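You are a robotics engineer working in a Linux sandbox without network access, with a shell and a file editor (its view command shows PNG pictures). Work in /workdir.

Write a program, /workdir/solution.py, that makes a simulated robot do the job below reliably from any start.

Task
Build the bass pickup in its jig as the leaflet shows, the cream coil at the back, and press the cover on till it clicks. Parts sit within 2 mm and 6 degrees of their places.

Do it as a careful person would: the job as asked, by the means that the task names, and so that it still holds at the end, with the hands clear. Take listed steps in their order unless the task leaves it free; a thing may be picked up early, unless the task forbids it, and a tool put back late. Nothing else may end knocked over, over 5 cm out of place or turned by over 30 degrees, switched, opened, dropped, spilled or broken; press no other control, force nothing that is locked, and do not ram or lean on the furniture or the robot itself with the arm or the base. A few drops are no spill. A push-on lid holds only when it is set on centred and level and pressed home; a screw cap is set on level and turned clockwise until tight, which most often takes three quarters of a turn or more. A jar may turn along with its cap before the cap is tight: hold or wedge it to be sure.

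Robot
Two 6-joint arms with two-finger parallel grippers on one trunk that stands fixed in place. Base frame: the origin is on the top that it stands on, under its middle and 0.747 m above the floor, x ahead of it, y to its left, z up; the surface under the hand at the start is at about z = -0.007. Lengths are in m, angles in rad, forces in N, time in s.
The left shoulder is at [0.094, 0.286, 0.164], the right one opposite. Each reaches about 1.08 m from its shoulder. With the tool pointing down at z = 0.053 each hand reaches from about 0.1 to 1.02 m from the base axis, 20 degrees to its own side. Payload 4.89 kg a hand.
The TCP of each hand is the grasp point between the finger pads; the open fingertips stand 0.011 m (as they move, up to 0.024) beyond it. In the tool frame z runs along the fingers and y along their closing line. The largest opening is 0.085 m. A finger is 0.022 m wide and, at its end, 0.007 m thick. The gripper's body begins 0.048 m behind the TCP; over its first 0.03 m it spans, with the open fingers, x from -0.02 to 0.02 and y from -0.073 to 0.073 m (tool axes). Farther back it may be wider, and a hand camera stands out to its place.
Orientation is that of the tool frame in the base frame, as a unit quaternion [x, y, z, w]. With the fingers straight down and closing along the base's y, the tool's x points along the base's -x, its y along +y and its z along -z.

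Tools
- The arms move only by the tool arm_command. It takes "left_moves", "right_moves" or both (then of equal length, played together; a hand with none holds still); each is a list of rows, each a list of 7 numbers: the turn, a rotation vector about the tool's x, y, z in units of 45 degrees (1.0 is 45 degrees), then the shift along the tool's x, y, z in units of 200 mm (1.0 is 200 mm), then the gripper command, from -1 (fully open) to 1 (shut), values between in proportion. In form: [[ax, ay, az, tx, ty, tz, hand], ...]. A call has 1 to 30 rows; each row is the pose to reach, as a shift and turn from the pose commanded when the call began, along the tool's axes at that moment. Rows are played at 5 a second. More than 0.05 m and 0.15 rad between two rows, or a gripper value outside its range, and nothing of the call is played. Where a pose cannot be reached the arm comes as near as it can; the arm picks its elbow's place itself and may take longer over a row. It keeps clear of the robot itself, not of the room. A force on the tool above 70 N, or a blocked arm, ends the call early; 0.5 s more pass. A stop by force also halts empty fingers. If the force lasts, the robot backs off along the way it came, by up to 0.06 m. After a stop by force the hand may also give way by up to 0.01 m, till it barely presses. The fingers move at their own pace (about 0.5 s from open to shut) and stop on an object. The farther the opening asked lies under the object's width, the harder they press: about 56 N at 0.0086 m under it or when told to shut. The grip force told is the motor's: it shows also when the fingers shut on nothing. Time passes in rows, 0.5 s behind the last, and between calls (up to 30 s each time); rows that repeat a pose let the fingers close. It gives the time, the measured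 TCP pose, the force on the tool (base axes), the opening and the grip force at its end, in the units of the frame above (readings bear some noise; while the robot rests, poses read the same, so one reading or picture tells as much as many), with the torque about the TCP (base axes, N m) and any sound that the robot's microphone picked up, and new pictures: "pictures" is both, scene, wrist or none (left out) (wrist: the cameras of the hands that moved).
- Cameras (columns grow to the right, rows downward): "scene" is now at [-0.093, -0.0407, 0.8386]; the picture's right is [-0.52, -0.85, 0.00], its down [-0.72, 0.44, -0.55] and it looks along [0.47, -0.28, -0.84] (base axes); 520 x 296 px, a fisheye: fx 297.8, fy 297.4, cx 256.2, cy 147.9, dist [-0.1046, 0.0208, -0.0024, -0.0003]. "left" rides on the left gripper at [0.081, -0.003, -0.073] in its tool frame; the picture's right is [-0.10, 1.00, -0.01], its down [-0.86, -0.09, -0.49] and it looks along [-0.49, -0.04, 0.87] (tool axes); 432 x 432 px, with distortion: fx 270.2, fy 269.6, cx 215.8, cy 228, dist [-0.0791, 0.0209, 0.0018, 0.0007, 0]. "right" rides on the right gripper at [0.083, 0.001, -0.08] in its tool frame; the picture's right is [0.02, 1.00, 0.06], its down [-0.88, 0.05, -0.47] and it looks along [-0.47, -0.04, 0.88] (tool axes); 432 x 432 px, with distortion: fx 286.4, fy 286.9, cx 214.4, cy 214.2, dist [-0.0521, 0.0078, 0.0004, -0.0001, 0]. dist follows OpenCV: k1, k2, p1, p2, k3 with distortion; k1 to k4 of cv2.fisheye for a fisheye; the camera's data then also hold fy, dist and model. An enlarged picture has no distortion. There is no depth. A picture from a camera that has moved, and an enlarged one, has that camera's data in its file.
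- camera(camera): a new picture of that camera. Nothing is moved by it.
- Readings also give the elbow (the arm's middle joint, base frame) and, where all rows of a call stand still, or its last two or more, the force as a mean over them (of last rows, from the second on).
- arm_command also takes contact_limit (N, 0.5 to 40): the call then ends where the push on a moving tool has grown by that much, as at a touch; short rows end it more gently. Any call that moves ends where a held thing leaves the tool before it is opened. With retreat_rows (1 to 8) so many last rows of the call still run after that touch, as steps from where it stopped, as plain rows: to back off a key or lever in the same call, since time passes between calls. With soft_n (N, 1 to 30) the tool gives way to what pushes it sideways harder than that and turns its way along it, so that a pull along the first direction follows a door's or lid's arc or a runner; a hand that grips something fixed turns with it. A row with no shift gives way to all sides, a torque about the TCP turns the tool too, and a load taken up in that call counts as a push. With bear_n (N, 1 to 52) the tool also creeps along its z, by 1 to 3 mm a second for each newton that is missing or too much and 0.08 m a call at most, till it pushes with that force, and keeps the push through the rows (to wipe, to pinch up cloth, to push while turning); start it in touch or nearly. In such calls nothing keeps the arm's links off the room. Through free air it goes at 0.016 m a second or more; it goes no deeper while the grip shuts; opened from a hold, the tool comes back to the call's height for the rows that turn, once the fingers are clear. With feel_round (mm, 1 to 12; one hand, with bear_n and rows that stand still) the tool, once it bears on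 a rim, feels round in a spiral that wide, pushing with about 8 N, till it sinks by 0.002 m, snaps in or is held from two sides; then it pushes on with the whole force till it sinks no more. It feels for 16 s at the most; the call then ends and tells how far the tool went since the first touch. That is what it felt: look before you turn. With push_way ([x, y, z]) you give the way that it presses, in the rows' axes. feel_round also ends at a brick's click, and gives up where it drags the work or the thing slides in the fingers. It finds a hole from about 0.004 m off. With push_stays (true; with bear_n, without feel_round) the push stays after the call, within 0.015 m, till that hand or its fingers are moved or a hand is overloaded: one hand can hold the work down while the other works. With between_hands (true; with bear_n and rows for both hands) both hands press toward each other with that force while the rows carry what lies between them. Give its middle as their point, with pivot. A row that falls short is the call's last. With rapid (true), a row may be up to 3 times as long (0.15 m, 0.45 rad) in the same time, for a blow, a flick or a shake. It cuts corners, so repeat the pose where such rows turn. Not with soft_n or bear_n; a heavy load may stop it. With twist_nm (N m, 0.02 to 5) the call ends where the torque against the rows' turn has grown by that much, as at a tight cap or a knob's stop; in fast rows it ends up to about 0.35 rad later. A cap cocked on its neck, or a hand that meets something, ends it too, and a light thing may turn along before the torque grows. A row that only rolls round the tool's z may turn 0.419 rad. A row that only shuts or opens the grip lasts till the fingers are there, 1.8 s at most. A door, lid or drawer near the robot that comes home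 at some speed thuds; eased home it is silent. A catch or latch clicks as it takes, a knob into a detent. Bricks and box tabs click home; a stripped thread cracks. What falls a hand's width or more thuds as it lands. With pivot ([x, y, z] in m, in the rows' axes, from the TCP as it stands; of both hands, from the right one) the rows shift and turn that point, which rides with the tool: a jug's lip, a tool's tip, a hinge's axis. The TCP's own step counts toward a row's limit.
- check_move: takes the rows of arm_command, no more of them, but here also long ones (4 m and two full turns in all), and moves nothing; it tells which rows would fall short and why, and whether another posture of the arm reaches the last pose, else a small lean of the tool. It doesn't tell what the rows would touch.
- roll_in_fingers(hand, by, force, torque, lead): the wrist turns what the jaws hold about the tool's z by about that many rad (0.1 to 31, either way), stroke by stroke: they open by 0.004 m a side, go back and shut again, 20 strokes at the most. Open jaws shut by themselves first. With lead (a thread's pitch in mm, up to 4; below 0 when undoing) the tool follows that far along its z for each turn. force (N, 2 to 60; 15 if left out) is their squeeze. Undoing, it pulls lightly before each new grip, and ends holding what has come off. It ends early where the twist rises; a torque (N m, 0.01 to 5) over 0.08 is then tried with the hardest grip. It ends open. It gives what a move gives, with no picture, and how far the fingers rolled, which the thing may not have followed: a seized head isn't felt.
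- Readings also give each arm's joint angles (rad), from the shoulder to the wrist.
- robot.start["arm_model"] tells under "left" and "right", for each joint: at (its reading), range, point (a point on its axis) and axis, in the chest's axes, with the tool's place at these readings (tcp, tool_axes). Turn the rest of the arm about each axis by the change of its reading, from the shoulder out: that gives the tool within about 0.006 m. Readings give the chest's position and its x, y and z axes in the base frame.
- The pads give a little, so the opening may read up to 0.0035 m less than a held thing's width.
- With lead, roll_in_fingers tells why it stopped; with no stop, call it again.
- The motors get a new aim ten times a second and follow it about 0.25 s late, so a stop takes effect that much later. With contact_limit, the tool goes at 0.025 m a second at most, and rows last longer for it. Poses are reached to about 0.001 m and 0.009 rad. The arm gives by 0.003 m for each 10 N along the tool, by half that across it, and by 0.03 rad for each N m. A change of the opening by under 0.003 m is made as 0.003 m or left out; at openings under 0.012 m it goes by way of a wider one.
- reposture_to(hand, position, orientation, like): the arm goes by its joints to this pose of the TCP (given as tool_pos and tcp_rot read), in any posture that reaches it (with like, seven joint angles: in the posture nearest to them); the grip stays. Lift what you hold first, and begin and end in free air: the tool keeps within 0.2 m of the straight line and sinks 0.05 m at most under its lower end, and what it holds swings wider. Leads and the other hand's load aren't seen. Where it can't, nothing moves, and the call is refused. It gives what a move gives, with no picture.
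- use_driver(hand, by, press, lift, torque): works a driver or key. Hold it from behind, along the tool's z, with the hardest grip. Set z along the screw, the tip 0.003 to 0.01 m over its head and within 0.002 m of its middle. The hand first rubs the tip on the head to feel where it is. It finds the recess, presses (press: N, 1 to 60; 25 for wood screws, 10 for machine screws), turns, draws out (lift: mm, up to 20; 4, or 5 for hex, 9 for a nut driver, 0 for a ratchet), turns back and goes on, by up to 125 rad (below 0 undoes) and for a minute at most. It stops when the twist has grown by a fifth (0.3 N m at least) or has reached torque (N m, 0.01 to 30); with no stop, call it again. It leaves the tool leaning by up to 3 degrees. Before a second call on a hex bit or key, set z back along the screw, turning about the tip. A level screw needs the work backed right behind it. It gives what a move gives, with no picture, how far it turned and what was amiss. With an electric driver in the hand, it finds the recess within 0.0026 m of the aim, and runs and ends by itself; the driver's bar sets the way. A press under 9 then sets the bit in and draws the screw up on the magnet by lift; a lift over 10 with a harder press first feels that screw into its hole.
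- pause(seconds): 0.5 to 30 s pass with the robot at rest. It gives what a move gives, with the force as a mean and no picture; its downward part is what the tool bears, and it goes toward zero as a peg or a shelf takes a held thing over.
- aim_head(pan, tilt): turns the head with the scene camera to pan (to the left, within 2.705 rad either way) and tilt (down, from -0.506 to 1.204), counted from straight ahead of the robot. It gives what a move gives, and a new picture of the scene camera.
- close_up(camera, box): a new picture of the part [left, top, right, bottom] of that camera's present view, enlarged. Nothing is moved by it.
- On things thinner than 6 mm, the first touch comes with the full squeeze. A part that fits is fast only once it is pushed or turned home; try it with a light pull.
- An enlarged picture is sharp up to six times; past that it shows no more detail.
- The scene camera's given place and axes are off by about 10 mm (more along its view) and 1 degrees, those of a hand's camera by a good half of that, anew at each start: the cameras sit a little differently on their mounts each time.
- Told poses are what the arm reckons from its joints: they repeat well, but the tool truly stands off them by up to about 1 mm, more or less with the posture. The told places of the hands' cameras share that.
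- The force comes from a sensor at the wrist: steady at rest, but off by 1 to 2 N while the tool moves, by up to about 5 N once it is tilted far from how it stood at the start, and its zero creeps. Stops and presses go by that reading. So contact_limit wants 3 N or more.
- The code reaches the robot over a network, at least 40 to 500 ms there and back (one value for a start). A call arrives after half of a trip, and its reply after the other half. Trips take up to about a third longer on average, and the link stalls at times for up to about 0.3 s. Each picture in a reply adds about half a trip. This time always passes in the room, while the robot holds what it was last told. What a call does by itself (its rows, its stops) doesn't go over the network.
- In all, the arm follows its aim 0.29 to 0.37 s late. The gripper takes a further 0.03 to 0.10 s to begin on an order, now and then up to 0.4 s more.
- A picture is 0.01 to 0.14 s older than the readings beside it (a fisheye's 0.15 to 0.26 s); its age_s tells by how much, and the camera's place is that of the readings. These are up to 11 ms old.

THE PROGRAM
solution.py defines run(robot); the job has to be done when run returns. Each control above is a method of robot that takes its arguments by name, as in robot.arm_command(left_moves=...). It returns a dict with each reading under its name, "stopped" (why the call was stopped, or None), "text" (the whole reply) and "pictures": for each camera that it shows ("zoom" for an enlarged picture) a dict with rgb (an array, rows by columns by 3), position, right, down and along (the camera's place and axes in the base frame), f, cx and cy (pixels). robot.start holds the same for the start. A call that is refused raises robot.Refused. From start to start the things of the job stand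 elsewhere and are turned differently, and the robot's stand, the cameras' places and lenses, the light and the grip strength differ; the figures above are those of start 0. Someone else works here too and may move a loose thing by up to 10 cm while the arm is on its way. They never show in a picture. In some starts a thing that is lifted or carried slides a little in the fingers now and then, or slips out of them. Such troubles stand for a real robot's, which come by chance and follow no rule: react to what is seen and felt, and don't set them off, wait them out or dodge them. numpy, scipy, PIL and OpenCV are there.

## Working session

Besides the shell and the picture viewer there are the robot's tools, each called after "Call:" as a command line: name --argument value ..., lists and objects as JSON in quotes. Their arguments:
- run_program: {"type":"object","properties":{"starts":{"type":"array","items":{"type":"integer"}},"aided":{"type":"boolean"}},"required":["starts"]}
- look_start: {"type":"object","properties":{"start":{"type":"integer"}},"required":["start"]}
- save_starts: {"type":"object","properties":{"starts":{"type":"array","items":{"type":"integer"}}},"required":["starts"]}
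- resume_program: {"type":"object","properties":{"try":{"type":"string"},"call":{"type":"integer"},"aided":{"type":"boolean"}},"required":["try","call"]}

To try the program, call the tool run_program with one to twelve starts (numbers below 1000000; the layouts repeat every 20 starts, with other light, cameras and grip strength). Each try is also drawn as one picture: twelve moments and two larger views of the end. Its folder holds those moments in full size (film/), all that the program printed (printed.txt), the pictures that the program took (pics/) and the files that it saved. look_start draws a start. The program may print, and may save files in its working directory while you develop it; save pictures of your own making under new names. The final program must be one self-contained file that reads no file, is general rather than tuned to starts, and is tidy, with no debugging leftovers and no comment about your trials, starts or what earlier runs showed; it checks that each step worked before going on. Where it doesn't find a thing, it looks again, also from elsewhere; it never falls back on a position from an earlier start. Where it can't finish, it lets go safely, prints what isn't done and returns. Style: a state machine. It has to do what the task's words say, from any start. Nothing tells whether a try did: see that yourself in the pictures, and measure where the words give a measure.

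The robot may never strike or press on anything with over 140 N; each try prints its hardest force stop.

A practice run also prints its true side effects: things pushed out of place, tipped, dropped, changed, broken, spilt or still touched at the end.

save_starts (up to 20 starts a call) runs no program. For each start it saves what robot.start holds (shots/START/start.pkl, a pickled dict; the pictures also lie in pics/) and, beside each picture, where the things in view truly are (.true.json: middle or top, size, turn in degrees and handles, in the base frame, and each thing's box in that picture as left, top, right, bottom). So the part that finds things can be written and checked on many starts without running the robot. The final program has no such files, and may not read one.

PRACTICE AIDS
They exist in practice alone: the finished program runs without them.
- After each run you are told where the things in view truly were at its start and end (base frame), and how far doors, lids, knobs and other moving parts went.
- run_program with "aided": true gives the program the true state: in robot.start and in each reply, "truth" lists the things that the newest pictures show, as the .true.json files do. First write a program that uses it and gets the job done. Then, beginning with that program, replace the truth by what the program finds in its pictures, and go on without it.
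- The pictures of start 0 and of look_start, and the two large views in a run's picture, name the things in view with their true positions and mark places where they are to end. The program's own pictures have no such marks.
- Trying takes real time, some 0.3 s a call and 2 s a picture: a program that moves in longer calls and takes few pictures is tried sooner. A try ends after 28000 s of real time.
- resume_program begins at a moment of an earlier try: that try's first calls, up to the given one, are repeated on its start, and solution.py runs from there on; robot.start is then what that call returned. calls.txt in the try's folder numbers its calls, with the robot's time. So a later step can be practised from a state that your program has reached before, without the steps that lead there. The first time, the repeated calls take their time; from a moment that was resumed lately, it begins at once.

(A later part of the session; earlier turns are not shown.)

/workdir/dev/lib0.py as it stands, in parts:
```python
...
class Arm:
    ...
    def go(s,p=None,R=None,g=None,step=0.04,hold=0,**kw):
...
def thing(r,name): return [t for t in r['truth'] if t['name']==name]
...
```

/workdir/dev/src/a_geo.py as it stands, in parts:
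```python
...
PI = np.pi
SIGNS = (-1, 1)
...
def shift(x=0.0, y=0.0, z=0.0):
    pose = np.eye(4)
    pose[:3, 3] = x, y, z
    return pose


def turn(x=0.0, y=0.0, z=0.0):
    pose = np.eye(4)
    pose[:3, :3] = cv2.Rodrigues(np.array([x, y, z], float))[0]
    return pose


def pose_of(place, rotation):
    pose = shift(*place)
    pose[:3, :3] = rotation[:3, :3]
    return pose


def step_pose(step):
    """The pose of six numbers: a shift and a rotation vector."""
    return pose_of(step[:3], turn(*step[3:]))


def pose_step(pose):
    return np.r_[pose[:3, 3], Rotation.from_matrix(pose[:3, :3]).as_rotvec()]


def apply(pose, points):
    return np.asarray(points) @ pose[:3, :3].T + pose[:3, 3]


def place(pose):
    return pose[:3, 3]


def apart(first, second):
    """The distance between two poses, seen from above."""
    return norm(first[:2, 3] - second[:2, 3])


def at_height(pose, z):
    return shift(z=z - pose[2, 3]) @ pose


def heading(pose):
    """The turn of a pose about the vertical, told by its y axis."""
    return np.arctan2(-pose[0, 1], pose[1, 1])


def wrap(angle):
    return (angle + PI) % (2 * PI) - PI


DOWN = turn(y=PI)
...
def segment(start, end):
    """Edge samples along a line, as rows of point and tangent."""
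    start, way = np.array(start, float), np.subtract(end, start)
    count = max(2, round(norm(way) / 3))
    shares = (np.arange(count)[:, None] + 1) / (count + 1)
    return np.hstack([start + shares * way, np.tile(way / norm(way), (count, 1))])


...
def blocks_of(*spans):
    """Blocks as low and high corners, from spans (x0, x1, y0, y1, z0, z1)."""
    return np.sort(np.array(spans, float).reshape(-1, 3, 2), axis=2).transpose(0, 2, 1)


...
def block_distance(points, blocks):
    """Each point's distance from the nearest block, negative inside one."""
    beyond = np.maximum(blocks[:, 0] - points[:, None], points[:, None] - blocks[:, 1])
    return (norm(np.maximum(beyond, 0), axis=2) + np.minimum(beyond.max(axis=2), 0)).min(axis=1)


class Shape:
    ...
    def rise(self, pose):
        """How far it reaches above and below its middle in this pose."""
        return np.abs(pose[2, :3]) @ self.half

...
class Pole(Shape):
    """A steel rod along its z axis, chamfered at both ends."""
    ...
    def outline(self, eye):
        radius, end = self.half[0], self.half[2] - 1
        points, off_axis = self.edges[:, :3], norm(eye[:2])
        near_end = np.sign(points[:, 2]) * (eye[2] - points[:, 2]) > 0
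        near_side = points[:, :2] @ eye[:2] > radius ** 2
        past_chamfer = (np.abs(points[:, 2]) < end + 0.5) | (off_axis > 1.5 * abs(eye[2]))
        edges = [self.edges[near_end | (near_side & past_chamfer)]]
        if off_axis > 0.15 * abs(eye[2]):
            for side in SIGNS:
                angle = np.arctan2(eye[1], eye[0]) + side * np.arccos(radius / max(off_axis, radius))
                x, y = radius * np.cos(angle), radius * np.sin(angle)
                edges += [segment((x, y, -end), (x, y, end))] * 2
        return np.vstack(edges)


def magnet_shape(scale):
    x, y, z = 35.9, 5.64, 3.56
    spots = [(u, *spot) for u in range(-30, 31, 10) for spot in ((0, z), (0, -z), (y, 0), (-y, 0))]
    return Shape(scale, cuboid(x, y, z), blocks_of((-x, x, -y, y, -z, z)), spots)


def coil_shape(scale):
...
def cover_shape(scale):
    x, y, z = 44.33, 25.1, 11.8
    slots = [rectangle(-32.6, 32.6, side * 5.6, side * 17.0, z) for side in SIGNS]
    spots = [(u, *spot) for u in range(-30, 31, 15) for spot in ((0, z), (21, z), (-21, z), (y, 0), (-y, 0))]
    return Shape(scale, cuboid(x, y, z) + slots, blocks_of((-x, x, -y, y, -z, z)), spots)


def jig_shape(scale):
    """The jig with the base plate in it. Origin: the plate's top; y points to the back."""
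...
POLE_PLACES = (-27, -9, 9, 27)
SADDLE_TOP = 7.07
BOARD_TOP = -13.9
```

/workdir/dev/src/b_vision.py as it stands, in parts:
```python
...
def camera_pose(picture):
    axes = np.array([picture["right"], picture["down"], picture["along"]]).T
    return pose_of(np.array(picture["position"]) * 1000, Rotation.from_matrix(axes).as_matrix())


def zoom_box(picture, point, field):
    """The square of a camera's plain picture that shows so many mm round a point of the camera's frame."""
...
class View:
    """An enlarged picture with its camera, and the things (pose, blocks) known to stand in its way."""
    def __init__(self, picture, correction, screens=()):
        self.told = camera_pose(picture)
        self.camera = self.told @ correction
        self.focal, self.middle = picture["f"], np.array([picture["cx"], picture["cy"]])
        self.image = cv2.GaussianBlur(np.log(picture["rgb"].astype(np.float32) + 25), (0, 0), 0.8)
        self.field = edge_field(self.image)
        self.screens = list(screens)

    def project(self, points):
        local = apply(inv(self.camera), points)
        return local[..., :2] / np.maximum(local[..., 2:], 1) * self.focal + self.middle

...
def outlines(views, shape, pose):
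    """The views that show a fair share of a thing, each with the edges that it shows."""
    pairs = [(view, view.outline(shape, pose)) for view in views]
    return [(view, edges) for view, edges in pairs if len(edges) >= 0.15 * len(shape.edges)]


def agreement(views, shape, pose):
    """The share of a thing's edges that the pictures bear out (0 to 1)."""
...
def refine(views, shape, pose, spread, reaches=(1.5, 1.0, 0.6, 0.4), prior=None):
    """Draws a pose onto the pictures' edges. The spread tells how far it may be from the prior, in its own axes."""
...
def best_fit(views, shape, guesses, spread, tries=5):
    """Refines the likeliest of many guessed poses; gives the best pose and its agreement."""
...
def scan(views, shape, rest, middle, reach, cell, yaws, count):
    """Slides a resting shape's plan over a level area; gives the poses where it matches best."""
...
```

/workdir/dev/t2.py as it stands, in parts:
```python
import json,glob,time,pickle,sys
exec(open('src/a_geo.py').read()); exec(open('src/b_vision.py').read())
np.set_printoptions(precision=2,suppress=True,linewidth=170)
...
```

```bash
cd /workdir/dev/src && sed -i 's/count = max(2, round(norm(way) \/ 3))/count = max(2, round(2.2 * np.sqrt(norm(way))))/' a_geo.py && python - <<'E'
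s=open('a_geo.py').read()
s=s.replace("edges += [segment((x, y, -end), (x, y, end))] * 2","edges.append(segment((x, y, -end), (x, y, end)))")
open('a_geo.py','w').write(s)
E
cat > c_arm.py <<'E'


# ---------------------------------------------------------------- arms

WRIST_BACK, WRIST_LINK, SHOULDER_OFFSET = 242, 100, 133
MOST_ROLL = 2.85
WIDE_OPEN = 85.0
PARK_HEIGHT, PARK_RADIUS, PARK_BEARING = 360, 430, 2.0


def fingertip(opening):
    """How far the fingertips stand beyond the TCP."""
    return np.interp(opening, (0, 9, 20.5, 35, 50.6, 68, 85), (24.15, 24.45, 24.65, 23.6, 21.15, 17.1, 11.1))


def hand_blocks(opening):
    """What of the hand hides things from its camera, in the tool frame."""
    tip, inner = fingertip(opening), opening / 2 - 0.3
    spans = [(-38, 38, -75, 75, -140, -50)]
    for side in SIGNS:
        spans += [(-12, 12, side * inner, side * (inner + 9), tip - 38, tip + 0.7),
                  (-14, 14, side * (inner + 2), side * (inner + 22), tip - 50, tip - 18),
                  (-20, 20, side * (inner + 5), side * 75, -80, tip - 42)]
    return blocks_of(*spans)


def finger_points(opening):
    tip = fingertip(opening)
    return np.array([(x, side * (opening / 2 + y), tip - back)
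                     for back, thickness in ((0, 7), (10, 7), (20, 10), (30, 17), (42, 28))
                     for x, y, side in product(np.linspace(-11, 11, 5), (0, thickness / 2, thickness), SIGNS)])


HAND_BALLS = np.array([(0, -52, -55, 24), (0, 52, -55, 24), (0, 0, -95, 44), (0, 0, -135, 48), (0, 0, -190, 50),
                       (0, 0, -WRIST_BACK, 65), (85, 0, -90, 36)], float)


class Arm:
    """One arm with its gripper and hand camera."""

    def __init__(self, robot, side):
        self.robot, self.side = robot, side
        self.outward = 1 if side == "left" else -1
        self.base = (np.array(robot.start["arm_model"][side]["point"][0]) + robot.start["chest position"]) * 1000
        self.read(robot.start)
        self.width = WIDE_OPEN
        self.lens = robot.start["pictures"][side]
        self.mount = inv(self.pose) @ camera_pose(self.lens)
        self.correction = np.eye(4)
        self.calibrated = False

    def read(self, reply):
        rotation = Rotation.from_quat(reply[f"{self.side}_tcp_rot"]).as_matrix()
        self.pose = pose_of(np.array(reply[f"{self.side}_tool_pos"]) * 1000, rotation)
        self.opening = reply[f"{self.side}_opening"] * 1000
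        self.heard = str(reply.get("heard") or "")

    def pan(self, pose):
        """The bearing of the plane that the arm folds in."""
        x, y, _ = apply(pose, (0, 0, -WRIST_BACK)) - self.base
        return np.arctan2(y, x) + self.outward * np.arcsin(min(SHOULDER_OFFSET / np.hypot(x, y), 1))

    def roll(self, pose):
        """About how far the last joint is turned from the middle of its range."""
        return wrap(heading(pose) - self.pan(pose))

    def balls(self, pose):
        """Balls (x, y, z, radius) that enclose the hand's body, its camera and the wrist."""
        pan = self.pan(pose)
        across = np.array([-np.sin(pan), np.cos(pan), 0])
        back = np.cross(across, pose[:3, 2])
        knee = apply(pose, (0, 0, -WRIST_BACK)) + WRIST_LINK * back / norm(back)
        return np.vstack([np.c_[apply(pose, HAND_BALLS[:, :3]), HAND_BALLS[:, 3]],
                          (*knee, 70), (*knee + self.outward * SHOULDER_OFFSET * across, 70)])

    def path(self, goals, stride):
        """Poses on straight lines through the goals, turning the way that the last joint can go."""
        poses = [self.pose]
        for goal in goals:
            start = poses[-1]
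            first, last = (self.pan(end) + self.roll(end) for end in (start, goal))
            level = turn(z=-first) @ start
            tilt = pose_step(inv(level) @ turn(z=-last) @ goal)[3:]
            way = place(goal) - place(start)
            count = int(max(norm(way) / stride, (abs(last - first) + norm(tilt)) / 0.14)) + 1
            for share in np.arange(1, count + 1) / count:
                rotation = turn(z=first + share * (last - first)) @ level @ turn(*share * tilt)
                poses.append(pose_of(place(start) + share * way, rotation))
        return poses[1:]

    def rows(self, poses):
        steps = [pose_step(inv(self.pose) @ pose) for pose in poses]
        grip = float(np.clip(1 - 2 * self.width / WIDE_OPEN, -1, 1))
        return {f"{self.side}_moves": [np.r_[step[3:] / (PI / 4), step[:3] / 200, grip].tolist() for step in steps]}

    def command(self, poses, **options):
        """Plays one call; tells whether it ran to its end."""
        reply = self.robot.arm_command(**self.rows(poses), **options)
        self.read(reply)
        note('  cmd', self.side[0], len(poses), place(self.pose), 'err', pose_step(inv(poses[-1]) @ self.pose) * MR, 'F', reply[self.side + '_force'], 'open', self.opening, reply[self.side + '_gripper_force'], options or '', reply['stopped'] or '', self.heard, 't', reply['time_s'])  # DEV
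        return not reply["stopped"]

    def move(self, *goals, stride=40, **options):
        """Goes through the goals; tells whether nothing stopped it."""
        poses = self.path(goals, stride)
        return all(self.command(poses[i:i + 20], **options) for i in range(0, len(poses), 20))

    def reach(self, *goals, stride=40):
        """Moves through free air; tells whether the tool got to the last goal."""
        if not self.move(*goals, stride=stride):
            return False
        return self.is_at(goals[-1], 1.5) or (self.move(goals[-1], stride=stride) and self.is_at(goals[-1], 3))

    def is_at(self, goal, slack):
        miss = pose_step(inv(goal) @ self.pose)
        return norm(miss[:3]) < slack and norm(miss[3:]) < 0.012 * slack

    def can_reach(self, *goals):
        poses = self.path(goals, 40)
        picks = np.unique(np.linspace(0, len(poses) - 1, 30).round().astype(int))
        try:
            return "every row is in reach" in self.robot.check_move(**self.rows([poses[i] for i in picks]))["text"]
        except self.robot.Refused:
            return False

    def grip(self, width):
        self.width = width
        self.command([self.pose] * 3)

    def rise_to(self, z, stride=40):
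        return self.pose[2, 3] >= z or self.move(at_height(self.pose, z), stride=stride)

    def swing(self, x, y):
        """Goes round its own base, high over everything, to above a place."""
        self.rise_to(PARK_HEIGHT)
        ends = [place(self.pose)[:2] - self.base[:2], (x, y) - self.base[:2]]
        radii = np.linspace(*(norm(end) for end in ends), 9)
        bearings = np.linspace(*(np.arctan2(end[1], end[0]) for end in ends), 9)
        rolls = np.linspace(self.roll(self.pose), 0, 9)
        goals = []
        for radius, bearing, roll in list(zip(radii, bearings, rolls))[1:]:
            spot = shift(*self.base[:2], PARK_HEIGHT) @ shift(radius * np.cos(bearing), radius * np.sin(bearing))
            goals.append(spot @ turn(z=self.pan(spot @ DOWN) + roll) @ DOWN)
        return self.move(*goals, stride=48)

    def park(self):
        bearing = self.outward * PARK_BEARING
        return self.swing(*self.base[:2] + PARK_RADIUS * np.array([np.cos(bearing), np.sin(bearing)]))

    def look(self, point, field, screens=()):
        """An enlarged view of so many mm round a point."""
        box = zoom_box(self.lens, apply(inv(self.pose @ self.mount @ self.correction), point), field)
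        picture = self.robot.close_up(camera=self.side, box=box)["pictures"]["zoom"]
        return View(picture, self.correction, [(self.pose, hand_blocks(self.opening)), *screens])
E
cat > d_bench.py <<'E'


# ---------------------------------------------------------------- the kit and the bench

FLAT = np.eye(4)
LYING = turn(y=PI / 2)


@dataclass(eq=False)
class Kind:
    """A sort of part and how it is handled."""
    name: str
    shape: Shape
    brightness: tuple    # range of its log brightness against the picture's
    redness: tuple       # range of its log red against green
    sure: float          # the agreement that makes a sighting believable
    depth: float         # how far the fingertips reach below its top
    proud: float         # how far its top stands, seated, over what lies under the fingertips
    entry: float         # how high over its seat it first meets the assembly
    guided: float        # below this height over its seat it can only go home

    @property
    def is_pole(self):
        return isinstance(self.shape, Pole)

    @property
    def field(self):
        return 60 if self.is_pole else 125

    def has_colour(self, view, pose):
        tone = view.tone(self.shape, pose)
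        return (tone is not None and self.redness[0] < tone[0] - tone[1] < self.redness[1]
                and self.brightness[0] < tone.mean() - view.brightness < self.brightness[1])


@dataclass(eq=False)
class Thing:
    kind: Kind
    pose: np.ndarray
    mark: float

    @property
    def upright(self):
        return self.pose[2, 2] > (0.95 if self.kind.is_pole else 0.8)


@dataclass(eq=False)
class Step:
    """A part to be put into a seat, given in the jig's frame or in that of the step that holds it."""
    name: str
    kind: Kind
    offset: np.ndarray
    holder: object = None
    done: bool = False

    @property
    def seat(self):
        return self.holder.seat @ self.offset if self.holder else self.offset


def leaflet_steps(scale):
    coil = coil_shape(scale)
    magnet = Kind("magnet", magnet_shape(scale), (-3, 0.15), (-0.3, 0.3), 0.55, 5.5, 7, 7, 3)
    cream = Kind("cream coil", coil, (0.1, 3), (-0.3, 0.35), 0.55, 7, 13, 6, 3)
    black = Kind("black coil", coil, (-3, 0.1), (-0.3, 0.35), 0.5, 3.5, 0, 13, 4.8)
    pole = Kind("pole", Pole(scale), (-0.45, 3), (-0.3, 0.3), 0.35, 8.5, 3.8, 20, 15)
    cover = Kind("cover", cover_shape(scale), (-3, 3), (0.35, 3), 0.55, 11, 22, 24, 5)
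    steps = [Step("magnet", magnet, shift(z=magnet.shape.half[2]))]
    coil_height = SADDLE_TOP * scale + coil.half[2]
    coils = [Step(kind.name, kind, shift(0, side * 11.27 * scale, coil_height)) for kind, side in ((cream, 1), (black, -1))]
    poles = [Step(f"pole {number} of the {holder.name}", pole, shift(x * scale, 0, pole.shape.half[2] - coil_height), holder)
             for holder in coils for number, x in enumerate(POLE_PLACES, 1)]
    return steps + coils + poles + [Step("cover", cover, shift(z=cover.shape.half[2]))]


class Bench:
    """What is known of the kit's board, of the assembly in the jig and of the parts that lie about."""

    def __init__(self, pose, scale):
        self.pose = self.jig = pose
        self.scale = scale
        self.steps = leaflet_steps(scale)
        self.loose = []
        table = BOARD_TOP - 12
        self.fixtures = scale * blocks_of(
            (-2000, 2000, -2000, 2000, table - 200, table),
            (-303, 303, -114, 197, table, BOARD_TOP),
            (105, 267, -57, 37, table, BOARD_TOP + 10),
            *[(x - 3, x + 3, -80, -52, table, BOARD_TOP + 6.2) for x in (-205, -155)])
        leaning = pose @ shift(0, 205 * scale, table * scale) @ turn(x=-0.45)
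        self.leaflet = leaning, blocks_of((-300, 300, 0, 200, 0, 305))

    def assembly(self):
        """The jig with all that is seated in it, as one shape."""
        shape = jig_shape(self.scale)
        for step in self.steps:
            if step.done:
                part = step.kind.shape
                edges = np.hstack([apply(step.seat, part.edges[:, :3]), part.edges[:, 3:]])
                shape.edges = np.vstack([shape.edges, edges[:0] if step.kind.is_pole else edges])
                shape.blocks = np.vstack([shape.blocks, part.blocks + place(step.seat) + [[0.3], [-0.3]]])
        return shape

    def ground(self, points):
        """The height of the highest fixed thing under each point."""
        blocks = np.vstack([self.fixtures, self.assembly_blocks])
        local = apply(inv(self.pose), points)[:, None, :2]
        under = ((local >= blocks[:, 0, :2]) & (local <= blocks[:, 1, :2])).all(axis=2)
        return self.pose[2, 3] + np.where(under, blocks[:, 1, 2], -np.inf).max(axis=1)

    @property
    def board_top(self):
        return self.pose[2, 3] + BOARD_TOP * self.scale

    def settle(self, shape, pose, eye):
        """Slides a pose along the line of sight to where the shape rests on what is under it."""
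        sight = (place(pose) - eye) / (pose[2, 3] - eye[2])
        feet = apply(pose, np.linspace(-0.8, 0.8, 13)[:, None] * [shape.half[0] - shape.half[1], 0, 0])
        bottom = pose[2, 3] - shape.rise(pose)
        levels = np.unique(np.vstack([self.fixtures, self.assembly_blocks])[:, 1, 2]) + self.pose[2, 3]
        level = max(level for level in levels if self.ground(feet + sight * (level - bottom)).max() > level - 0.01)
        return shift(*sight * (level - bottom)) @ pose

    def is_taken(self, pose, things):
        """Whether a place lies within a seated part or within one of these things."""
        owners = [(self.jig @ step.seat, step.kind) for step in self.steps if step.done]
        owners += [(thing.pose, thing.kind) for thing in things]
        return any(block_distance(place(inv(owner) @ pose)[None], kind.shape.blocks)[0] < 2.5 for owner, kind in owners)

    def sightings(self, views, kind, middle, reach, count):
        """Where parts of a kind seem to rest in an area, the likeliest first."""
        shape, found = kind.shape, []
        for rest in (FLAT, LYING) if kind.is_pole else (FLAT,):
            yaws = np.arange(0, PI, 0.06) if not kind.is_pole else [0] if rest is FLAT else np.arange(0, PI, 0.13)
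            cell = 1.2 if not kind.is_pole else 0.7 if rest is FLAT else 1.0
            centre = np.array([*middle[:2], self.ground([middle])[0] + shape.rise(rest)])
            if np.ndim(reach):
                centre[2] = self.board_top + shape.rise(rest)
            tried = 0
            for guess in scan(views, shape, rest, centre, reach, cell, yaws, 10 * count):
                view = min(views, key=lambda view: np.abs(view.project(place(guess)) - len(view.image) / 2).max())
                if tried < count and kind.has_colour(view, guess):
                    tried += 1
                    guess = self.settle(shape, guess, place(view.camera))
                    pose = refine([view], shape, guess, level_spread(guess))
                    found.append(Thing(kind, pose, agreement([view], shape, pose)))
        return sorted(found, key=lambda thing: -thing.mark)

    def clearance(self, arm, pose, opening, ignored=None):
        """How far a hand in this pose stays from everything but one thing."""
        balls = np.vstack([np.pad(apply(pose, finger_points(opening)), ((0, 0), (0, 1))), arm.balls(pose)])
        solids = [(self.pose, np.vstack([self.fixtures, self.assembly_blocks]) - [[0, 0, 0], [0, 0, 3]]), self.leaflet]
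        solids += [(thing.pose, thing.kind.shape.blocks) for thing in self.loose if thing is not ignored]
        return min((block_distance(apply(inv(frame), balls[:, :3]), blocks) - balls[:, 3]).min() for frame, blocks in solids)


def level_spread(pose):
    """A spread that leaves a thing free to slide and turn on a level surface only."""
    upward = np.abs(pose[2, :3]) > 0.7
    return np.r_[np.where(upward, 0.1, 3), np.where(upward, 0.1, 0.002)]
E
cd /workdir; ls runs/006_start0/film | head -20; cat runs/006_start0/calls.txt | head -8 | cut -c1-220
```

```text
00_0s.png
01_19s.png
02_34s.png
03_45s.png
04_63s.png
05_80s.png
06_96s.png
07_115s.png
08_137s.png
09_154s.png
10_184s.png
11_208s.png
1 1.6 s aim_head
2 2.8 s arm_command
3 4.9 s arm_command
4 5.0 s check_move
5 5.1 s check_move
6 6.2 s arm_command
7 12.9 s arm_command
8 12.9 s camera
```

View /workdir/runs/006_start0/film.png

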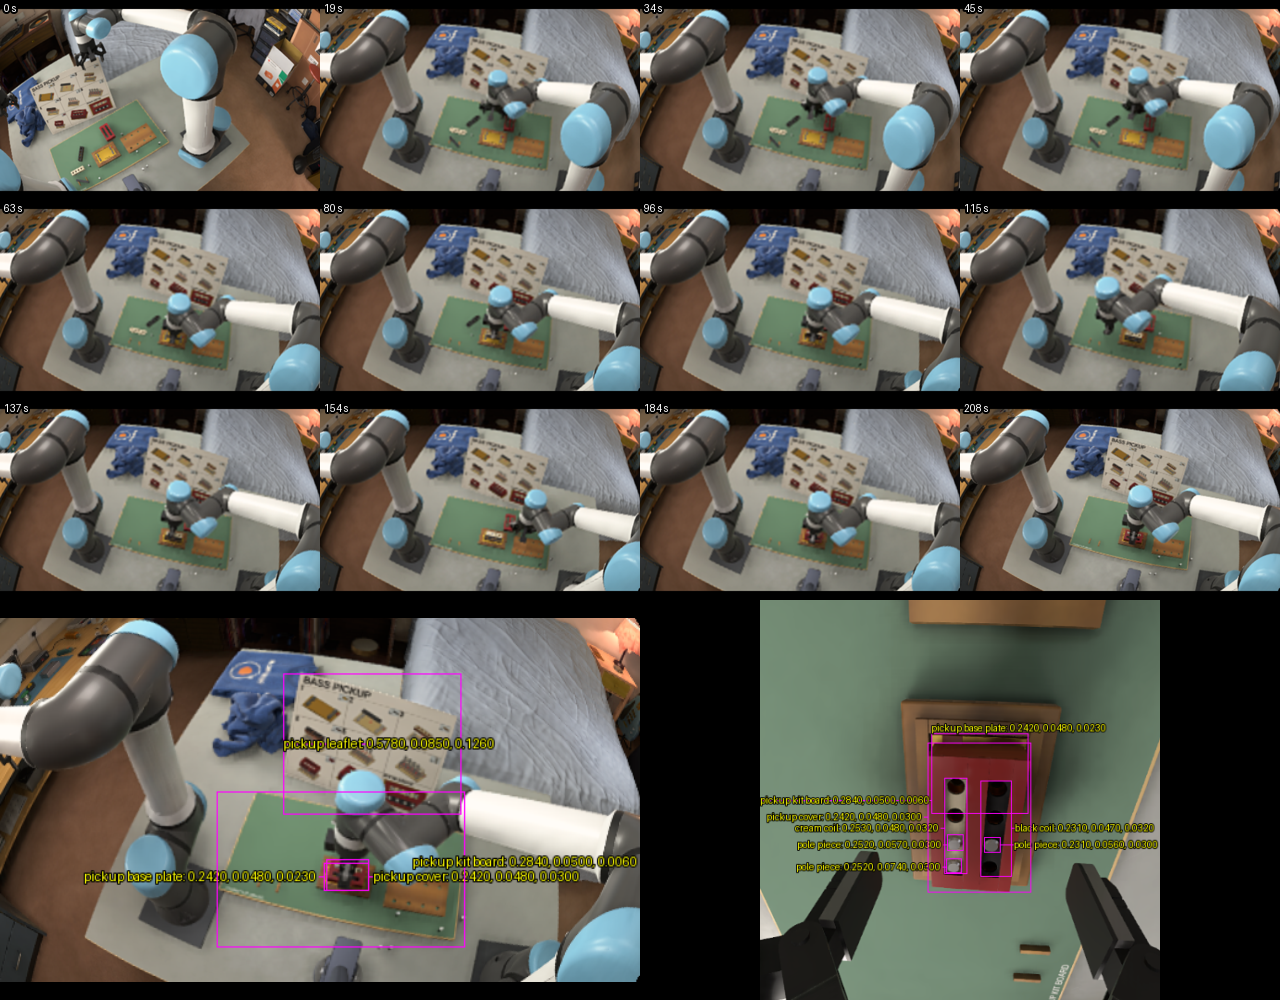

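```bash
cd /workdir/dev/src && python - <<'E'
s=open('d_bench.py').read()
a=s.index('    def assembly(self):'); b=s.index('    def settle(')
s=s[:a]+'''    def refresh(self):
        """Joins the jig and all that is seated in it into one shape."""
        self.assembly = shape = jig_shape(self.scale)
        for step in self.steps:
            if step.done:
                part = step.kind.shape
                shape.blocks = np.vstack([shape.blocks, part.blocks + place(step.seat) + [[0.3], [-0.3]]])
                if not step.kind.is_pole:
                    edges = np.hstack([apply(step.seat, part.edges[:, :3]), part.edges[:, 3:]])
                    shape.edges = np.vstack([shape.edges, edges])
        self.solids = np.vstack([self.fixtures, shape.blocks])

    @property
    def board_top(self):
        return self.pose[2, 3] + BOARD_TOP * self.scale

    def ground(self, points):
        """The height of the highest fixed thing under each point."""
        local = apply(inv(self.pose), points)[:, None, :2]
        under = ((local >= self.solids[:, 0, :2]) & (local <= self.solids[:, 1, :2])).all(axis=2)
        return self.pose[2, 3] + np.where(under, self.solids[:, 1, 2], -np.inf).max(axis=1)

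'''+s[b:]
s=s.replace("np.unique(np.vstack([self.fixtures, self.assembly_blocks])[:, 1, 2])","np.unique(self.solids[:, 1, 2])")
s=s.replace("np.vstack([self.fixtures, self.assembly_blocks]) -","self.solids -")
s=s.replace('''            centre = np.array([*middle[:2], self.ground([middle])[0] + shape.rise(rest)])
            if np.ndim(reach):
                centre[2] = self.board_top + shape.rise(rest)
''','''            centre = np.add(middle, (0, 0, shape.rise(rest)))
''')
s=s.replace("blocks_of((-300, 300, 0, 200, 0, 305))\n","blocks_of((-300, 300, 0, 200, 0, 305))\n        self.refresh()\n")
open('d_bench.py','w').write(s)
s=open('b_vision.py').read()
s=s.replace("        self.screens = list(screens)\n","        self.brightness = np.median(self.image[::4, ::4].mean(axis=2))\n        self.screens = list(screens)\n")
s=s.replace("if len(edges) >= 0.15 * len(shape.edges)]","if len(edges) >= max(20, 0.08 * len(shape.edges))]")
open('b_vision.py','w').write(s)
E
cat > e_job.py <<'E'


# ---------------------------------------------------------------- measuring

def along_sight(pose, view, shares):
    """The pose moved along the line of sight by these shares of its distance."""
    return [shift(*share * (place(pose) - place(view.camera))) @ pose for share in shares]


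def find_jig(views, middle, reach, yaws):
    """Fits a jig of nominal size, which may seem nearer or farther than it is; gives pose and agreement."""
    shape, fits = jig_shape(1.0), [(shift(*middle), 0.0)]
    for rough in scan(views, shape, FLAT, middle, reach, 1.5, yaws, 4):
        guesses = [pose @ shift(x, y) @ turn(z=yaw)
                   for pose in along_sight(rough, views[0], np.arange(-0.12, 0.121, 0.015))
                   for x, y, yaw in product(range(-6, 7, 2), range(-4, 5, 1), (-0.02, 0.02))]
        fits.append(best_fit(views, shape, [rough] + guesses, (10, 10, 20, 0.02, 0.02, 0.1)))
    return max(fits, key=lambda fit: fit[1])


def back_side_first(views, pose):
    """Turns a jig's pose so that its red tab is at the back."""
    shape = jig_shape(1.0)

    def redness(option):
        tones = [view.tone(shape, option) for view in views]
        return sum(tone[0] - tone[1] for tone in tones if tone is not None)

    return max(pose, pose @ turn(z=PI), key=redness)


def solve_mount(sights, rough, scale):
    """From (view, fitted jig) pairs: the jig's pose, the kit's scale, the camera's correction, the miss in pixels."""
    points = np.array(list(product((-55, 0, 55), (-35, 35), (-3, 7))), float)

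    def unpack(values):
        return shift(*values[:3]) @ turn(z=values[3]), scale or values[4], step_pose(values[5:])

    def misses(values):
        jig, size, correction = unpack(values)
        seen = [view.project(apply(view.camera @ inv(view.told @ correction) @ jig, points * size))
                - view.project(apply(fitted, points)) for view, fitted in sights]
        return np.r_[np.ravel(seen), values[5:] / [8, 8, 8, 0.02, 0.02, 0.02], values[4] - 1]

    start = np.r_[place(rough), heading(rough), 1, np.zeros(6)]
    solution = least_squares(misses, least_squares(misses, start).x, loss="cauchy", x_scale="jac")
    return (*unpack(solution.x), np.median(np.abs(solution.fun)))


def levelled(pose):
    return shift(*place(pose)) @ turn(z=heading(pose))


# ---------------------------------------------------------------- the job

SQUEEZE = 6.0          # how far under a part's width the fingers are told to go
LOOK_HEIGHT = 75.0     # the first look at a part is from this far over its grasp
CARRY_HEIGHT = 48.0    # what travels stays this far over the board
MOST_VISITS = 14       # of one state for one step


class Job:
    """The state machine: each state is a method that returns the next one."""

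    def __init__(self, robot):
        self.robot = robot
        self.arms = [Arm(robot, "right"), Arm(robot, "left")]
        self.arm = None                # the arm that is not parked
        self.bench = None
        self.head_correction = np.eye(4)
        self.target = None             # the thing being fetched
        self.hold = None               # its pose in the tool frame
        self.gap = 0.0                 # the room between each finger and it on the way down
        self.first_view = None
        self.misses = []               # sightings that a closer look did not bear out
        self.visits = Counter()

    def run(self):
        state = self.clear
        while state:
            self.visits[state] += 1
            note('STATE', state.__name__, self.step.name if self.bench and self.step else '')  # DEV
            state = state() if self.visits[state] <= MOST_VISITS else self.give_up

    @property
    def step(self):
        return next((step for step in self.bench.steps if not step.done), None)

    @property
    def width(self):
        return 2 * self.step.kind.shape.half[1]

    # ---- helpers

    def head_views(self, pan=0.0, tilt=1.1):
        lens = self.robot.aim_head(pan=pan, tilt=tilt)["pictures"]["scene"]
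        boxes = [zoom_box(lens, apply(inv(camera_pose(lens)), (x, y, 0)), 370) for x, y in product((130, 430), (300, 0, -300))]
        return [View(self.robot.close_up(camera="scene", box=box)["pictures"]["zoom"], self.head_correction) for box in boxes]

    def use(self, arm):
        """Makes this the working arm, or with None parks both."""
        if arm is not self.arm:
            if self.arm:
                self.arm.park()
            self.arm = arm
            if arm:
                arm.swing(*place(self.bench.pose)[:2])
                if not arm.calibrated:
                    self.calibrate(self.bench.pose, self.bench.scale)

    def calibrate(self, rough, scale=None):
        """Looks at the jig from many sides to learn how the working arm's camera sits; gives the jig's pose and scale."""
        arm, sights = self.arm, []
        for yaw, roll, pitch in ((PI / 2, 0, 0), (PI / 4, -0.45, 0), (0, 0, 0.4), (0, 0.45, 0),
                                 (-PI / 2, 0, 0.45), (-PI / 2, 0, -0.3), (-PI / 2, 0, 0)):
            attitude = turn(z=arm.outward * yaw) @ turn(arm.outward * roll, pitch) @ DOWN
            arm.move(shift(*place(rough)) @ attitude @ shift(-15, 0, -115))
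            view = arm.look(place(rough), 190 if sights else 240)
            pose, mark = self.sight_jig(view, rough)
            note('  sight', place(pose), heading(pose), mark)  # DEV
            if mark > 0.5:
                rough = rough if sights else at_height(levelled(pose), rough[2, 3])
                sights.append((view, pose))
        if len(sights) < 5:
            return None
        jig, scale, correction, miss = solve_mount(sights, rough, scale)
        note('  CAL', arm.side, place(jig), heading(jig), 'scale', scale * 100, pose_step(correction) * MR, 'miss', miss)  # DEV
        if miss > 2:
            return None
        arm.correction, arm.calibrated = correction, True
        return jig, scale

    def sight_jig(self, view, rough):
        """Where a jig of nominal size would have to be to look like the one in the view."""
        if self.bench is None:
            return find_jig([view], place(rough), 35, heading(rough) + np.array([-0.04, 0, 0.04]))
        pose, mark = self.fit_assembly(view, 14)
        return along_sight(pose, view, [1 / self.bench.scale - 1])[0], mark

    def fit_assembly(self, view, reach):
        offsets = np.arange(-reach, reach + 0.1, 1.0)
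        guesses = [pose @ shift(x, y) for pose in along_sight(self.bench.jig, view, (0, -0.002 * reach, 0.002 * reach))
                   for x, y in product(offsets, offsets)]
        return best_fit([view], self.bench.assembly, [self.bench.jig] + guesses, (5, 5, 5, 0.01, 0.01, 0.05))

    def track_jig(self, view):
        """Measures the jig anew; tells whether it showed."""
        pose, mark = self.fit_assembly(view, 3)
        note('  jig', pose_step(inv(self.bench.pose) @ pose) * MR, mark)  # DEV
        if mark > 0.45:
            self.bench.jig = pose
        return mark > 0.45

    def catalogue(self, views):
        """Lists the parts that are still needed as the head camera shows them."""
        bench = self.bench
        needed = Counter(step.kind for step in bench.steps if not step.done)
        bench.loose = []
        for view in views:
            view.camera = view.told @ self.head_correction
            view.screens = [(bench.jig, bench.assembly.blocks)]
        for kind in sorted(needed, key=lambda kind: -kind.shape.half.prod()):
            things = bench.sightings(views, kind, (290, 0, bench.board_top), (290, 430), 80 if kind.is_pole else 50)
            for thing in things:
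                thing.mark -= 0.3 * (place(inv(bench.pose) @ thing.pose)[1] > 205 * bench.scale)
                thing.mark -= 0.1 * sum(miss.kind is kind and apart(miss.pose, thing.pose) < 8 for miss in self.misses)
                thing.mark -= 0.12 * (not thing.upright)
            room = len(bench.loose) + needed[kind] + 2 * kind.is_pole
            for thing in sorted(things, key=lambda thing: -thing.mark):
                if len(bench.loose) < room and thing.mark > 0.8 * kind.sure and not bench.is_taken(thing.pose, bench.loose):
                    bench.loose.append(thing)
                    note('  seen', kind.name, place(thing.pose), np.degrees(heading(thing.pose)), thing.upright, thing.mark)  # DEV

    def grasps(self, arm, leans):
        """Ways to take the target, as (tool pose, gap), the best first."""
        thing, options = self.target, []
        shape, round_one = thing.kind.shape, thing.kind.is_pole and thing.upright
        frame = thing.pose if thing.upright else levelled(thing.pose)
        top = shape.half[2] if thing.upright else shape.half[0]
        depth = min(thing.kind.depth, 2 * top - 1.3)
        for yaw, offset, lean, gap in product(np.arange(0, 2 * PI, PI / 12 if round_one else PI),
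                                              (0,) if thing.kind.is_pole else (0, -8, 8, -16, 16, -24, 24), leans, (5, 2.5)):
            pose = (frame @ turn(z=yaw) @ shift(offset, 0, top - depth + 8 * abs(np.sin(lean))) @ turn(y=lean)
                    @ DOWN @ shift(z=-fingertip(self.width)))
            if abs(arm.roll(pose)) < MOST_ROLL and norm((apply(pose, (0, 0, -WRIST_BACK)) - arm.base)[:2]) > 220:
                room = self.bench.clearance(arm, pose, self.width + 2 * gap, thing)
                cost = (max(0, 6 - room) + 3 * max(0, 2 - room) + abs(offset) / 10 + 4 * abs(lean) + (5 - gap) * 1.2
                        + 0.2 * abs(arm.roll(pose)))
                options.append((cost, pose, gap))
        return sorted(options, key=lambda option: option[0])

    def plan_grasp(self):
        """Picks an arm and a hold for the target that are within reach; tells whether there is one."""
        for leans, dearest in (((0,), 12), ((0, -0.3, 0.3, -0.55, 0.55), 40)):
            for arm in sorted(self.arms, key=lambda arm: arm is not self.arm):
                refused = []
                for cost, pose, gap in self.grasps(arm, leans):
                    if cost > dearest or any(norm(pose_step(inv(pose) @ other)[3:]) < 0.24 for other in refused):
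                        continue
                    self.use(arm)
                    above = shift(z=LOOK_HEIGHT) @ pose
                    if arm.calibrated and arm.can_reach(*self.route(above), pose):
                        self.hold, self.gap = inv(pose) @ self.target.pose, gap
                        note('  plan', arm.side, 'cost', cost, 'gap', gap, 'yaw', np.degrees(heading(pose)), 'lean', pose[2, 0], 'refused', len(refused))  # DEV
                        return True
                    refused.append(pose)
        return False

    def route(self, goal):
        """Waypoints to a pose, by way of the jig when that is no great detour."""
        hub = at_height(self.bench.pose, max(goal[2, 3], self.arm.pose[2, 3]))
        if min(apart(self.arm.pose, hub), apart(hub, goal), apart(self.arm.pose, goal)) < 100:
            return [goal]
        return [pose_of(place(hub), DOWN), goal]

    def lift(self, below):
        """Raises the tool till what reaches so far below it may travel."""
        return self.arm.rise_to(self.bench.board_top + CARRY_HEIGHT + below, stride=15)

    def holding(self):
        return abs(self.arm.opening - self.width) < 3

    def measure_hold(self):
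        """Measures how the target sits in the fingers; tells whether it showed."""
        arm, kind = self.arm, self.target.kind
        view = arm.look(place(arm.pose @ self.hold), kind.field)
        pinch = shift(z=fingertip(self.width) - kind.depth / 2)
        slides = [pinch @ shift(x, 0, z) @ turn(y=angle) @ inv(pinch)
                  for x, z, angle in product(range(-10, 11), range(-4, 9), np.arange(-0.3, 0.31, 0.03))]
        spread = (3, 0.3, 3, 0.01, 0.1, 0.01)
        still = refine([view], kind.shape, arm.pose @ self.hold, (0.5, 0.3, 0.2, 0.005, 0.01, 0.01))
        still_mark = agreement([view], kind.shape, still)
        pose, mark = best_fit([view], kind.shape, [still] + [arm.pose @ slide @ self.hold for slide in slides], spread)
        note('  hold still', pose_step(inv(arm.pose @ self.hold) @ still) * MR, still_mark, 'free', pose_step(inv(arm.pose @ self.hold) @ pose) * MR, mark)  # DEV
        if mark < still_mark + 0.05:
            pose, mark = still, still_mark
        self.hold = inv(arm.pose) @ pose
        return mark > kind.sure

    def tool_for_seat(self, height):
        """The tool pose that holds the target so high over its seat."""
        seat = self.bench.jig @ self.step.seat @ shift(z=height)
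        return min((seat @ turn(z=yaw) @ inv(self.hold) for yaw in (0, PI)), key=lambda pose: abs(self.arm.roll(pose)))

    def let_go(self):
        self.arm.grip(self.arm.opening + 7)
        self.arm.move(self.arm.pose @ shift(z=-15), stride=8)

    # ---- states

    def clear(self):
        for arm in self.arms:
            arm.park()
        return self.find_bench

    def find_bench(self):
        """Finds the jig with the head camera, then measures it and both cameras' errors."""
        self.use(None)
        again = self.visits[self.find_bench] - 1
        views = self.head_views(0.2 * np.sin(2 * again), 1.1 - 0.02 * again)
        rough, mark = find_jig(views, np.array([300, 0, 20]), (280, 400), np.arange(0, PI, 0.06))
        note('  rough', place(rough), heading(rough), mark)  # DEV
        if mark < 0.6:
            return self.find_bench
        rough = back_side_first(views, rough)
        self.arm = self.arms[again % 2]
        self.arm.swing(*place(rough)[:2])
        eye = place(views[0].camera)
        measured = self.calibrate(levelled(along_sight(rough, views[0], [(20 - rough[2, 3]) / (rough[2, 3] - eye[2])])[0]))
        if measured is None:
            return self.find_bench
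        self.bench = Bench(*measured)
        seeming = along_sight(rough, views[0], [self.bench.scale - 1])[0]
        self.head_correction = inv(views[0].told) @ self.bench.pose @ inv(seeming) @ views[0].told
        note('  head', pose_step(self.head_correction) * MR)  # DEV
        self.catalogue(views)
        return self.choose

    def survey(self):
        self.use(None)
        again = self.visits[self.survey] - 1
        self.catalogue(self.head_views(0.1 * np.sin(2 * again)))
        return self.choose

    def choose(self):
        if self.step is None:
            return self.finish
        things = [thing for thing in self.bench.loose if thing.kind is self.step.kind]
        if not things:
            return self.survey
        self.target = max(things, key=lambda thing: thing.mark)
        return self.locate

    def locate(self):
        """Takes a first close look at the target."""
        thing, bench = self.target, self.bench
        if not self.plan_grasp():
            return self.pass_over
        arm, kind = self.arm, thing.kind
        arm.width = WIDE_OPEN
        arm.move(*self.route(shift(z=LOOK_HEIGHT) @ thing.pose @ inv(self.hold)))
        view = self.first_view = arm.look(place(thing.pose), kind.field + 45, [(bench.jig, bench.assembly.blocks)])
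        others = [other for other in bench.loose if other is not thing and other.mark > other.kind.sure]
        foot = place(thing.pose) - (0, 0, kind.shape.rise(thing.pose))
        near = [seen for seen in bench.sightings([view], kind, foot, 25, 8) if not bench.is_taken(seen.pose, others)]
        fits = [best_fit([view], kind.shape, along_sight(seen.pose, view, np.r_[0, -0.09:0.091:0.005]),
                         np.maximum(level_spread(seen.pose), (3, 3, 3, 0, 0, 0))) for seen in near[:3]]
        note('  near', [(round(seen.mark, 2), seen.upright) for seen in near[:4]], [(place(f[0]) - place(thing.pose), round(f[1], 2)) for f in fits])  # DEV
        pose, mark = max(fits, key=lambda fit: fit[1], default=(None, 0))
        if mark < kind.sure:
            return self.pass_over
        moved = apart(pose, thing.pose)
        thing.pose, thing.mark = pose, mark
        return self.locate if moved > 15 else self.grasp

    def pass_over(self):
        """The target is not where it seemed to be, or out of reach."""
        self.misses.append(self.target)
        self.bench.loose.remove(self.target)
        return self.choose

    def grasp(self):
        thing = self.target
        if not self.plan_grasp():
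            return self.pass_over
        arm, kind = self.arm, thing.kind
        arm.move(shift(z=LOOK_HEIGHT - 15) @ thing.pose @ inv(self.hold))
        arm.width = self.width + 2 * self.gap
        arm.move(shift(z=kind.depth + 16) @ thing.pose @ inv(self.hold), stride=12, contact_limit=None) if False else None  # DEV
        arm.move(shift(z=kind.depth + 16) @ thing.pose @ inv(self.hold), stride=12)
        view = arm.look(place(thing.pose), kind.field, [(self.bench.jig, self.bench.assembly.blocks)])
        spread = np.maximum(level_spread(thing.pose), (2, 2, 2, 0, 0, 0))
        both, _ = best_fit([self.first_view, view], kind.shape, along_sight(thing.pose, self.first_view, np.r_[0, -0.09:0.091:0.003]), spread)
        pose = refine([view], kind.shape, both, level_spread(both))
        mark = agreement([view], kind.shape, pose)
        note('  second', place(pose), 'moved', place(pose) - place(thing.pose), 'foot', pose[2, 3] - kind.shape.rise(pose) - self.bench.board_top, 'uv', place(inv(self.bench.pose) @ pose)[:2] / self.bench.scale, mark)  # DEV
        if mark < kind.sure:
            return self.locate
        thing.pose = pose
        goal = pose @ inv(self.hold)
        arm.move(shift(z=kind.depth + 3) @ goal, stride=5, contact_limit=6)
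        arm.move(goal, stride=3, contact_limit=5)
        arm.grip(self.width - SQUEEZE)
        if not self.holding():
            arm.grip(self.width + 2 * self.gap)
            self.lift(25)
            return self.locate
        self.hold = inv(arm.pose) @ pose
        self.hold[1, 3] = 0
        self.bench.loose.remove(thing)
        return self.carry if thing.upright else self.give_up

    def carry(self):
        arm, kind = self.arm, self.target.kind
        self.lift(arm.pose[2, 3] - self.target.pose[2, 3] + kind.shape.half[2])
        over = self.tool_for_seat(kind.entry + 12)
        if self.holding():
            arm.move(at_height(over, max(over[2, 3], arm.pose[2, 3])), stride=25)
        return self.insert if self.holding() else self.dropped

    def insert(self):
        arm, kind = self.arm, self.target.kind
        self.measure_hold()
        arm.move(self.tool_for_seat(kind.entry + 5), stride=5, contact_limit=6)
        if not self.holding():
            return self.dropped
        self.measure_hold()
        self.track_jig(arm.look(place(self.bench.jig), 140, [(arm.pose @ self.hold, kind.shape.blocks + [[-1], [1]])]))
        arm.move(self.tool_for_seat(kind.entry + 2.5), stride=3)
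        arm.move(self.tool_for_seat(kind.entry + 1), stride=3)
        arm.move(self.tool_for_seat(max(0, kind.depth - kind.proud) - 0.3), stride=2, contact_limit=8)
        miss = pose_step(inv(self.tool_for_seat(0)) @ arm.pose)
        note('  inserted', miss * MR)  # DEV
        if not self.holding():
            return self.verify
        if -miss[2] > kind.guided:
            arm.move(shift(z=8) @ arm.pose, stride=5)
            return self.insert
        self.let_go()
        return self.verify

    def verify(self):
        arm, bench, step = self.arm, self.bench, self.step
        kind = step.kind
        self.lift(25)
        arm.width = WIDE_OPEN
        arm.move(shift(z=12) @ arm.pose, stride=5)
        seat = bench.jig @ step.seat
        view = arm.look(place(seat), kind.field + 25, [(seat, kind.shape.blocks + [[-1], [1]])])
        self.track_jig(view)
        seat = bench.jig @ step.seat
        view.screens[-1] = bench.jig, bench.assembly.blocks
        spread = (0.2, 0.2, 3, 0.01, 0.01, 0.01) if kind.is_pole else (2, 2, 2, 0.05, 0.05, 0.05)
        pose, mark = best_fit([view], kind.shape, [seat @ shift(z=z) for z in np.arange(0, 10, 0.5)], spread)
        miss = pose_step(inv(seat) @ pose)
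        note('  VERIFY', step.name, miss * MR, mark, view.tone(kind.shape, pose), view.brightness)  # DEV
        if kind.name == "cover" and not self.visits[self.press]:
            return self.press
        step.offset = step.offset @ shift(*miss[:2]) @ turn(z=miss[5])
        step.done = True
        bench.refresh()
        self.visits.clear()
        return self.choose

    def press(self):
        arm, step = self.arm, self.step
        top = self.bench.jig @ step.seat @ shift(z=step.kind.shape.half[2])
        tool = min((top @ turn(z=yaw) @ DOWN @ shift(z=-fingertip(0)) for yaw in (0, PI)), key=lambda pose: abs(arm.roll(pose)))
        arm.grip(0)
        arm.move(shift(z=12) @ tool, stride=15)
        arm.move(tool, stride=3, contact_limit=5)
        for force in (30, 42, 52):
            arm.command([arm.pose] * 12, bear_n=force)
            note('  pressed', force, pose_step(inv(tool) @ arm.pose) * MR)  # DEV
            if arm.heard:
                break
        arm.move(shift(z=45) @ arm.pose, stride=8)
        return self.verify

    def dropped(self):
        self.lift(25)
        return self.survey

    def finish(self):
        self.arm.rise_to(self.bench.board_top + 200)
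        print("The pickup is built and its cover pressed home.")

    def give_up(self):
        print("Not done:", ", ".join(step.name for step in self.bench.steps if not step.done) if self.bench else "everything")


def run(robot):
    Job(robot).run()
E
cat > ../build.py <<'E'
import sys,glob,os
d=os.path.dirname(os.path.abspath(__file__))
src=''.join(open(f).read() for f in sorted(glob.glob(d+'/src/[a-z]_*.py')))
if 'final' in sys.argv:
    src=''.join(l for l in src.splitlines(True) if not l.rstrip().endswith('# DEV'))
else:
    src+='''

MR = np.array([1, 1, 1, 1e3, 1e3, 1e3])
np.set_printoptions(precision=2, suppress=True, linewidth=200, legacy='1.25')
def note(*a):
    with open('dev.log', 'a') as f:
        print(*[round(float(x), 2) if isinstance(x, (float, np.floating)) else x for x in a], file=f)
'''
    if len(sys.argv)>1: src+=open(sys.argv[1]).read()
open(d+'/../solution.py','w').write(src)
compile(src,'solution.py','exec'); print(len(src.splitlines()),'lines')
E
sed -i '/if False else None  # DEV/d' e_job.py; cd /workdir && python dev/build.py
```

```text
1158 lines
```

Call:
run_program --starts '[0]'

```text
start 0: the program ran to its end; ended at 613 s after 512 calls; force stops 0; side effects: none; picture: runs/008_start0/film.png
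truly, at the start (base frame, m): bar magnet middle [0.169, 0.219, 0.015], turned -121.0 degrees; cream coil middle [0.229, 0.222, 0.011], turned -87.0 degrees; black coil middle [0.305, 0.167, 0.011], turned -32.0 degrees; pickup cover middle [0.343, -0.011, 0.016], turned -175.0 degrees; pickup leaflet middle [0.578, 0.085, 0.126], turned -95.0 degrees; blue band t-shirt middle [0.654, 0.458, 0.035], its own corners (two of the hem, then the upper outer ends) [[0.639, 0.569, -0.005], [0.677, 0.442, -0.005], [0.526, 0.545, -0.005], [0.713, 0.533, -0.006]], the middle of its top edge [0.629, 0.331, -0.004], 13% lying open; pickup kit board middle [0.284, 0.049, 0.006], turned -87.0 degrees; pickup base plate middle [0.242, 0.047, 0.023], turned -87.0 degrees
truly, at the end (base frame, m): cream coil middle [0.254, 0.049, 0.032], turned -87.0 degrees; black coil middle [0.231, 0.048, 0.032], turned -87.0 degrees; pickup cover middle [0.343, -0.011, 0.016], turned -175.0 degrees; pickup base plate middle [0.242, 0.048, 0.023], turned -87.0 degrees; pickup kit board middle [0.284, 0.049, 0.006], turned -87.0 degrees
Not done: pole 4 of the black coil, cover
```

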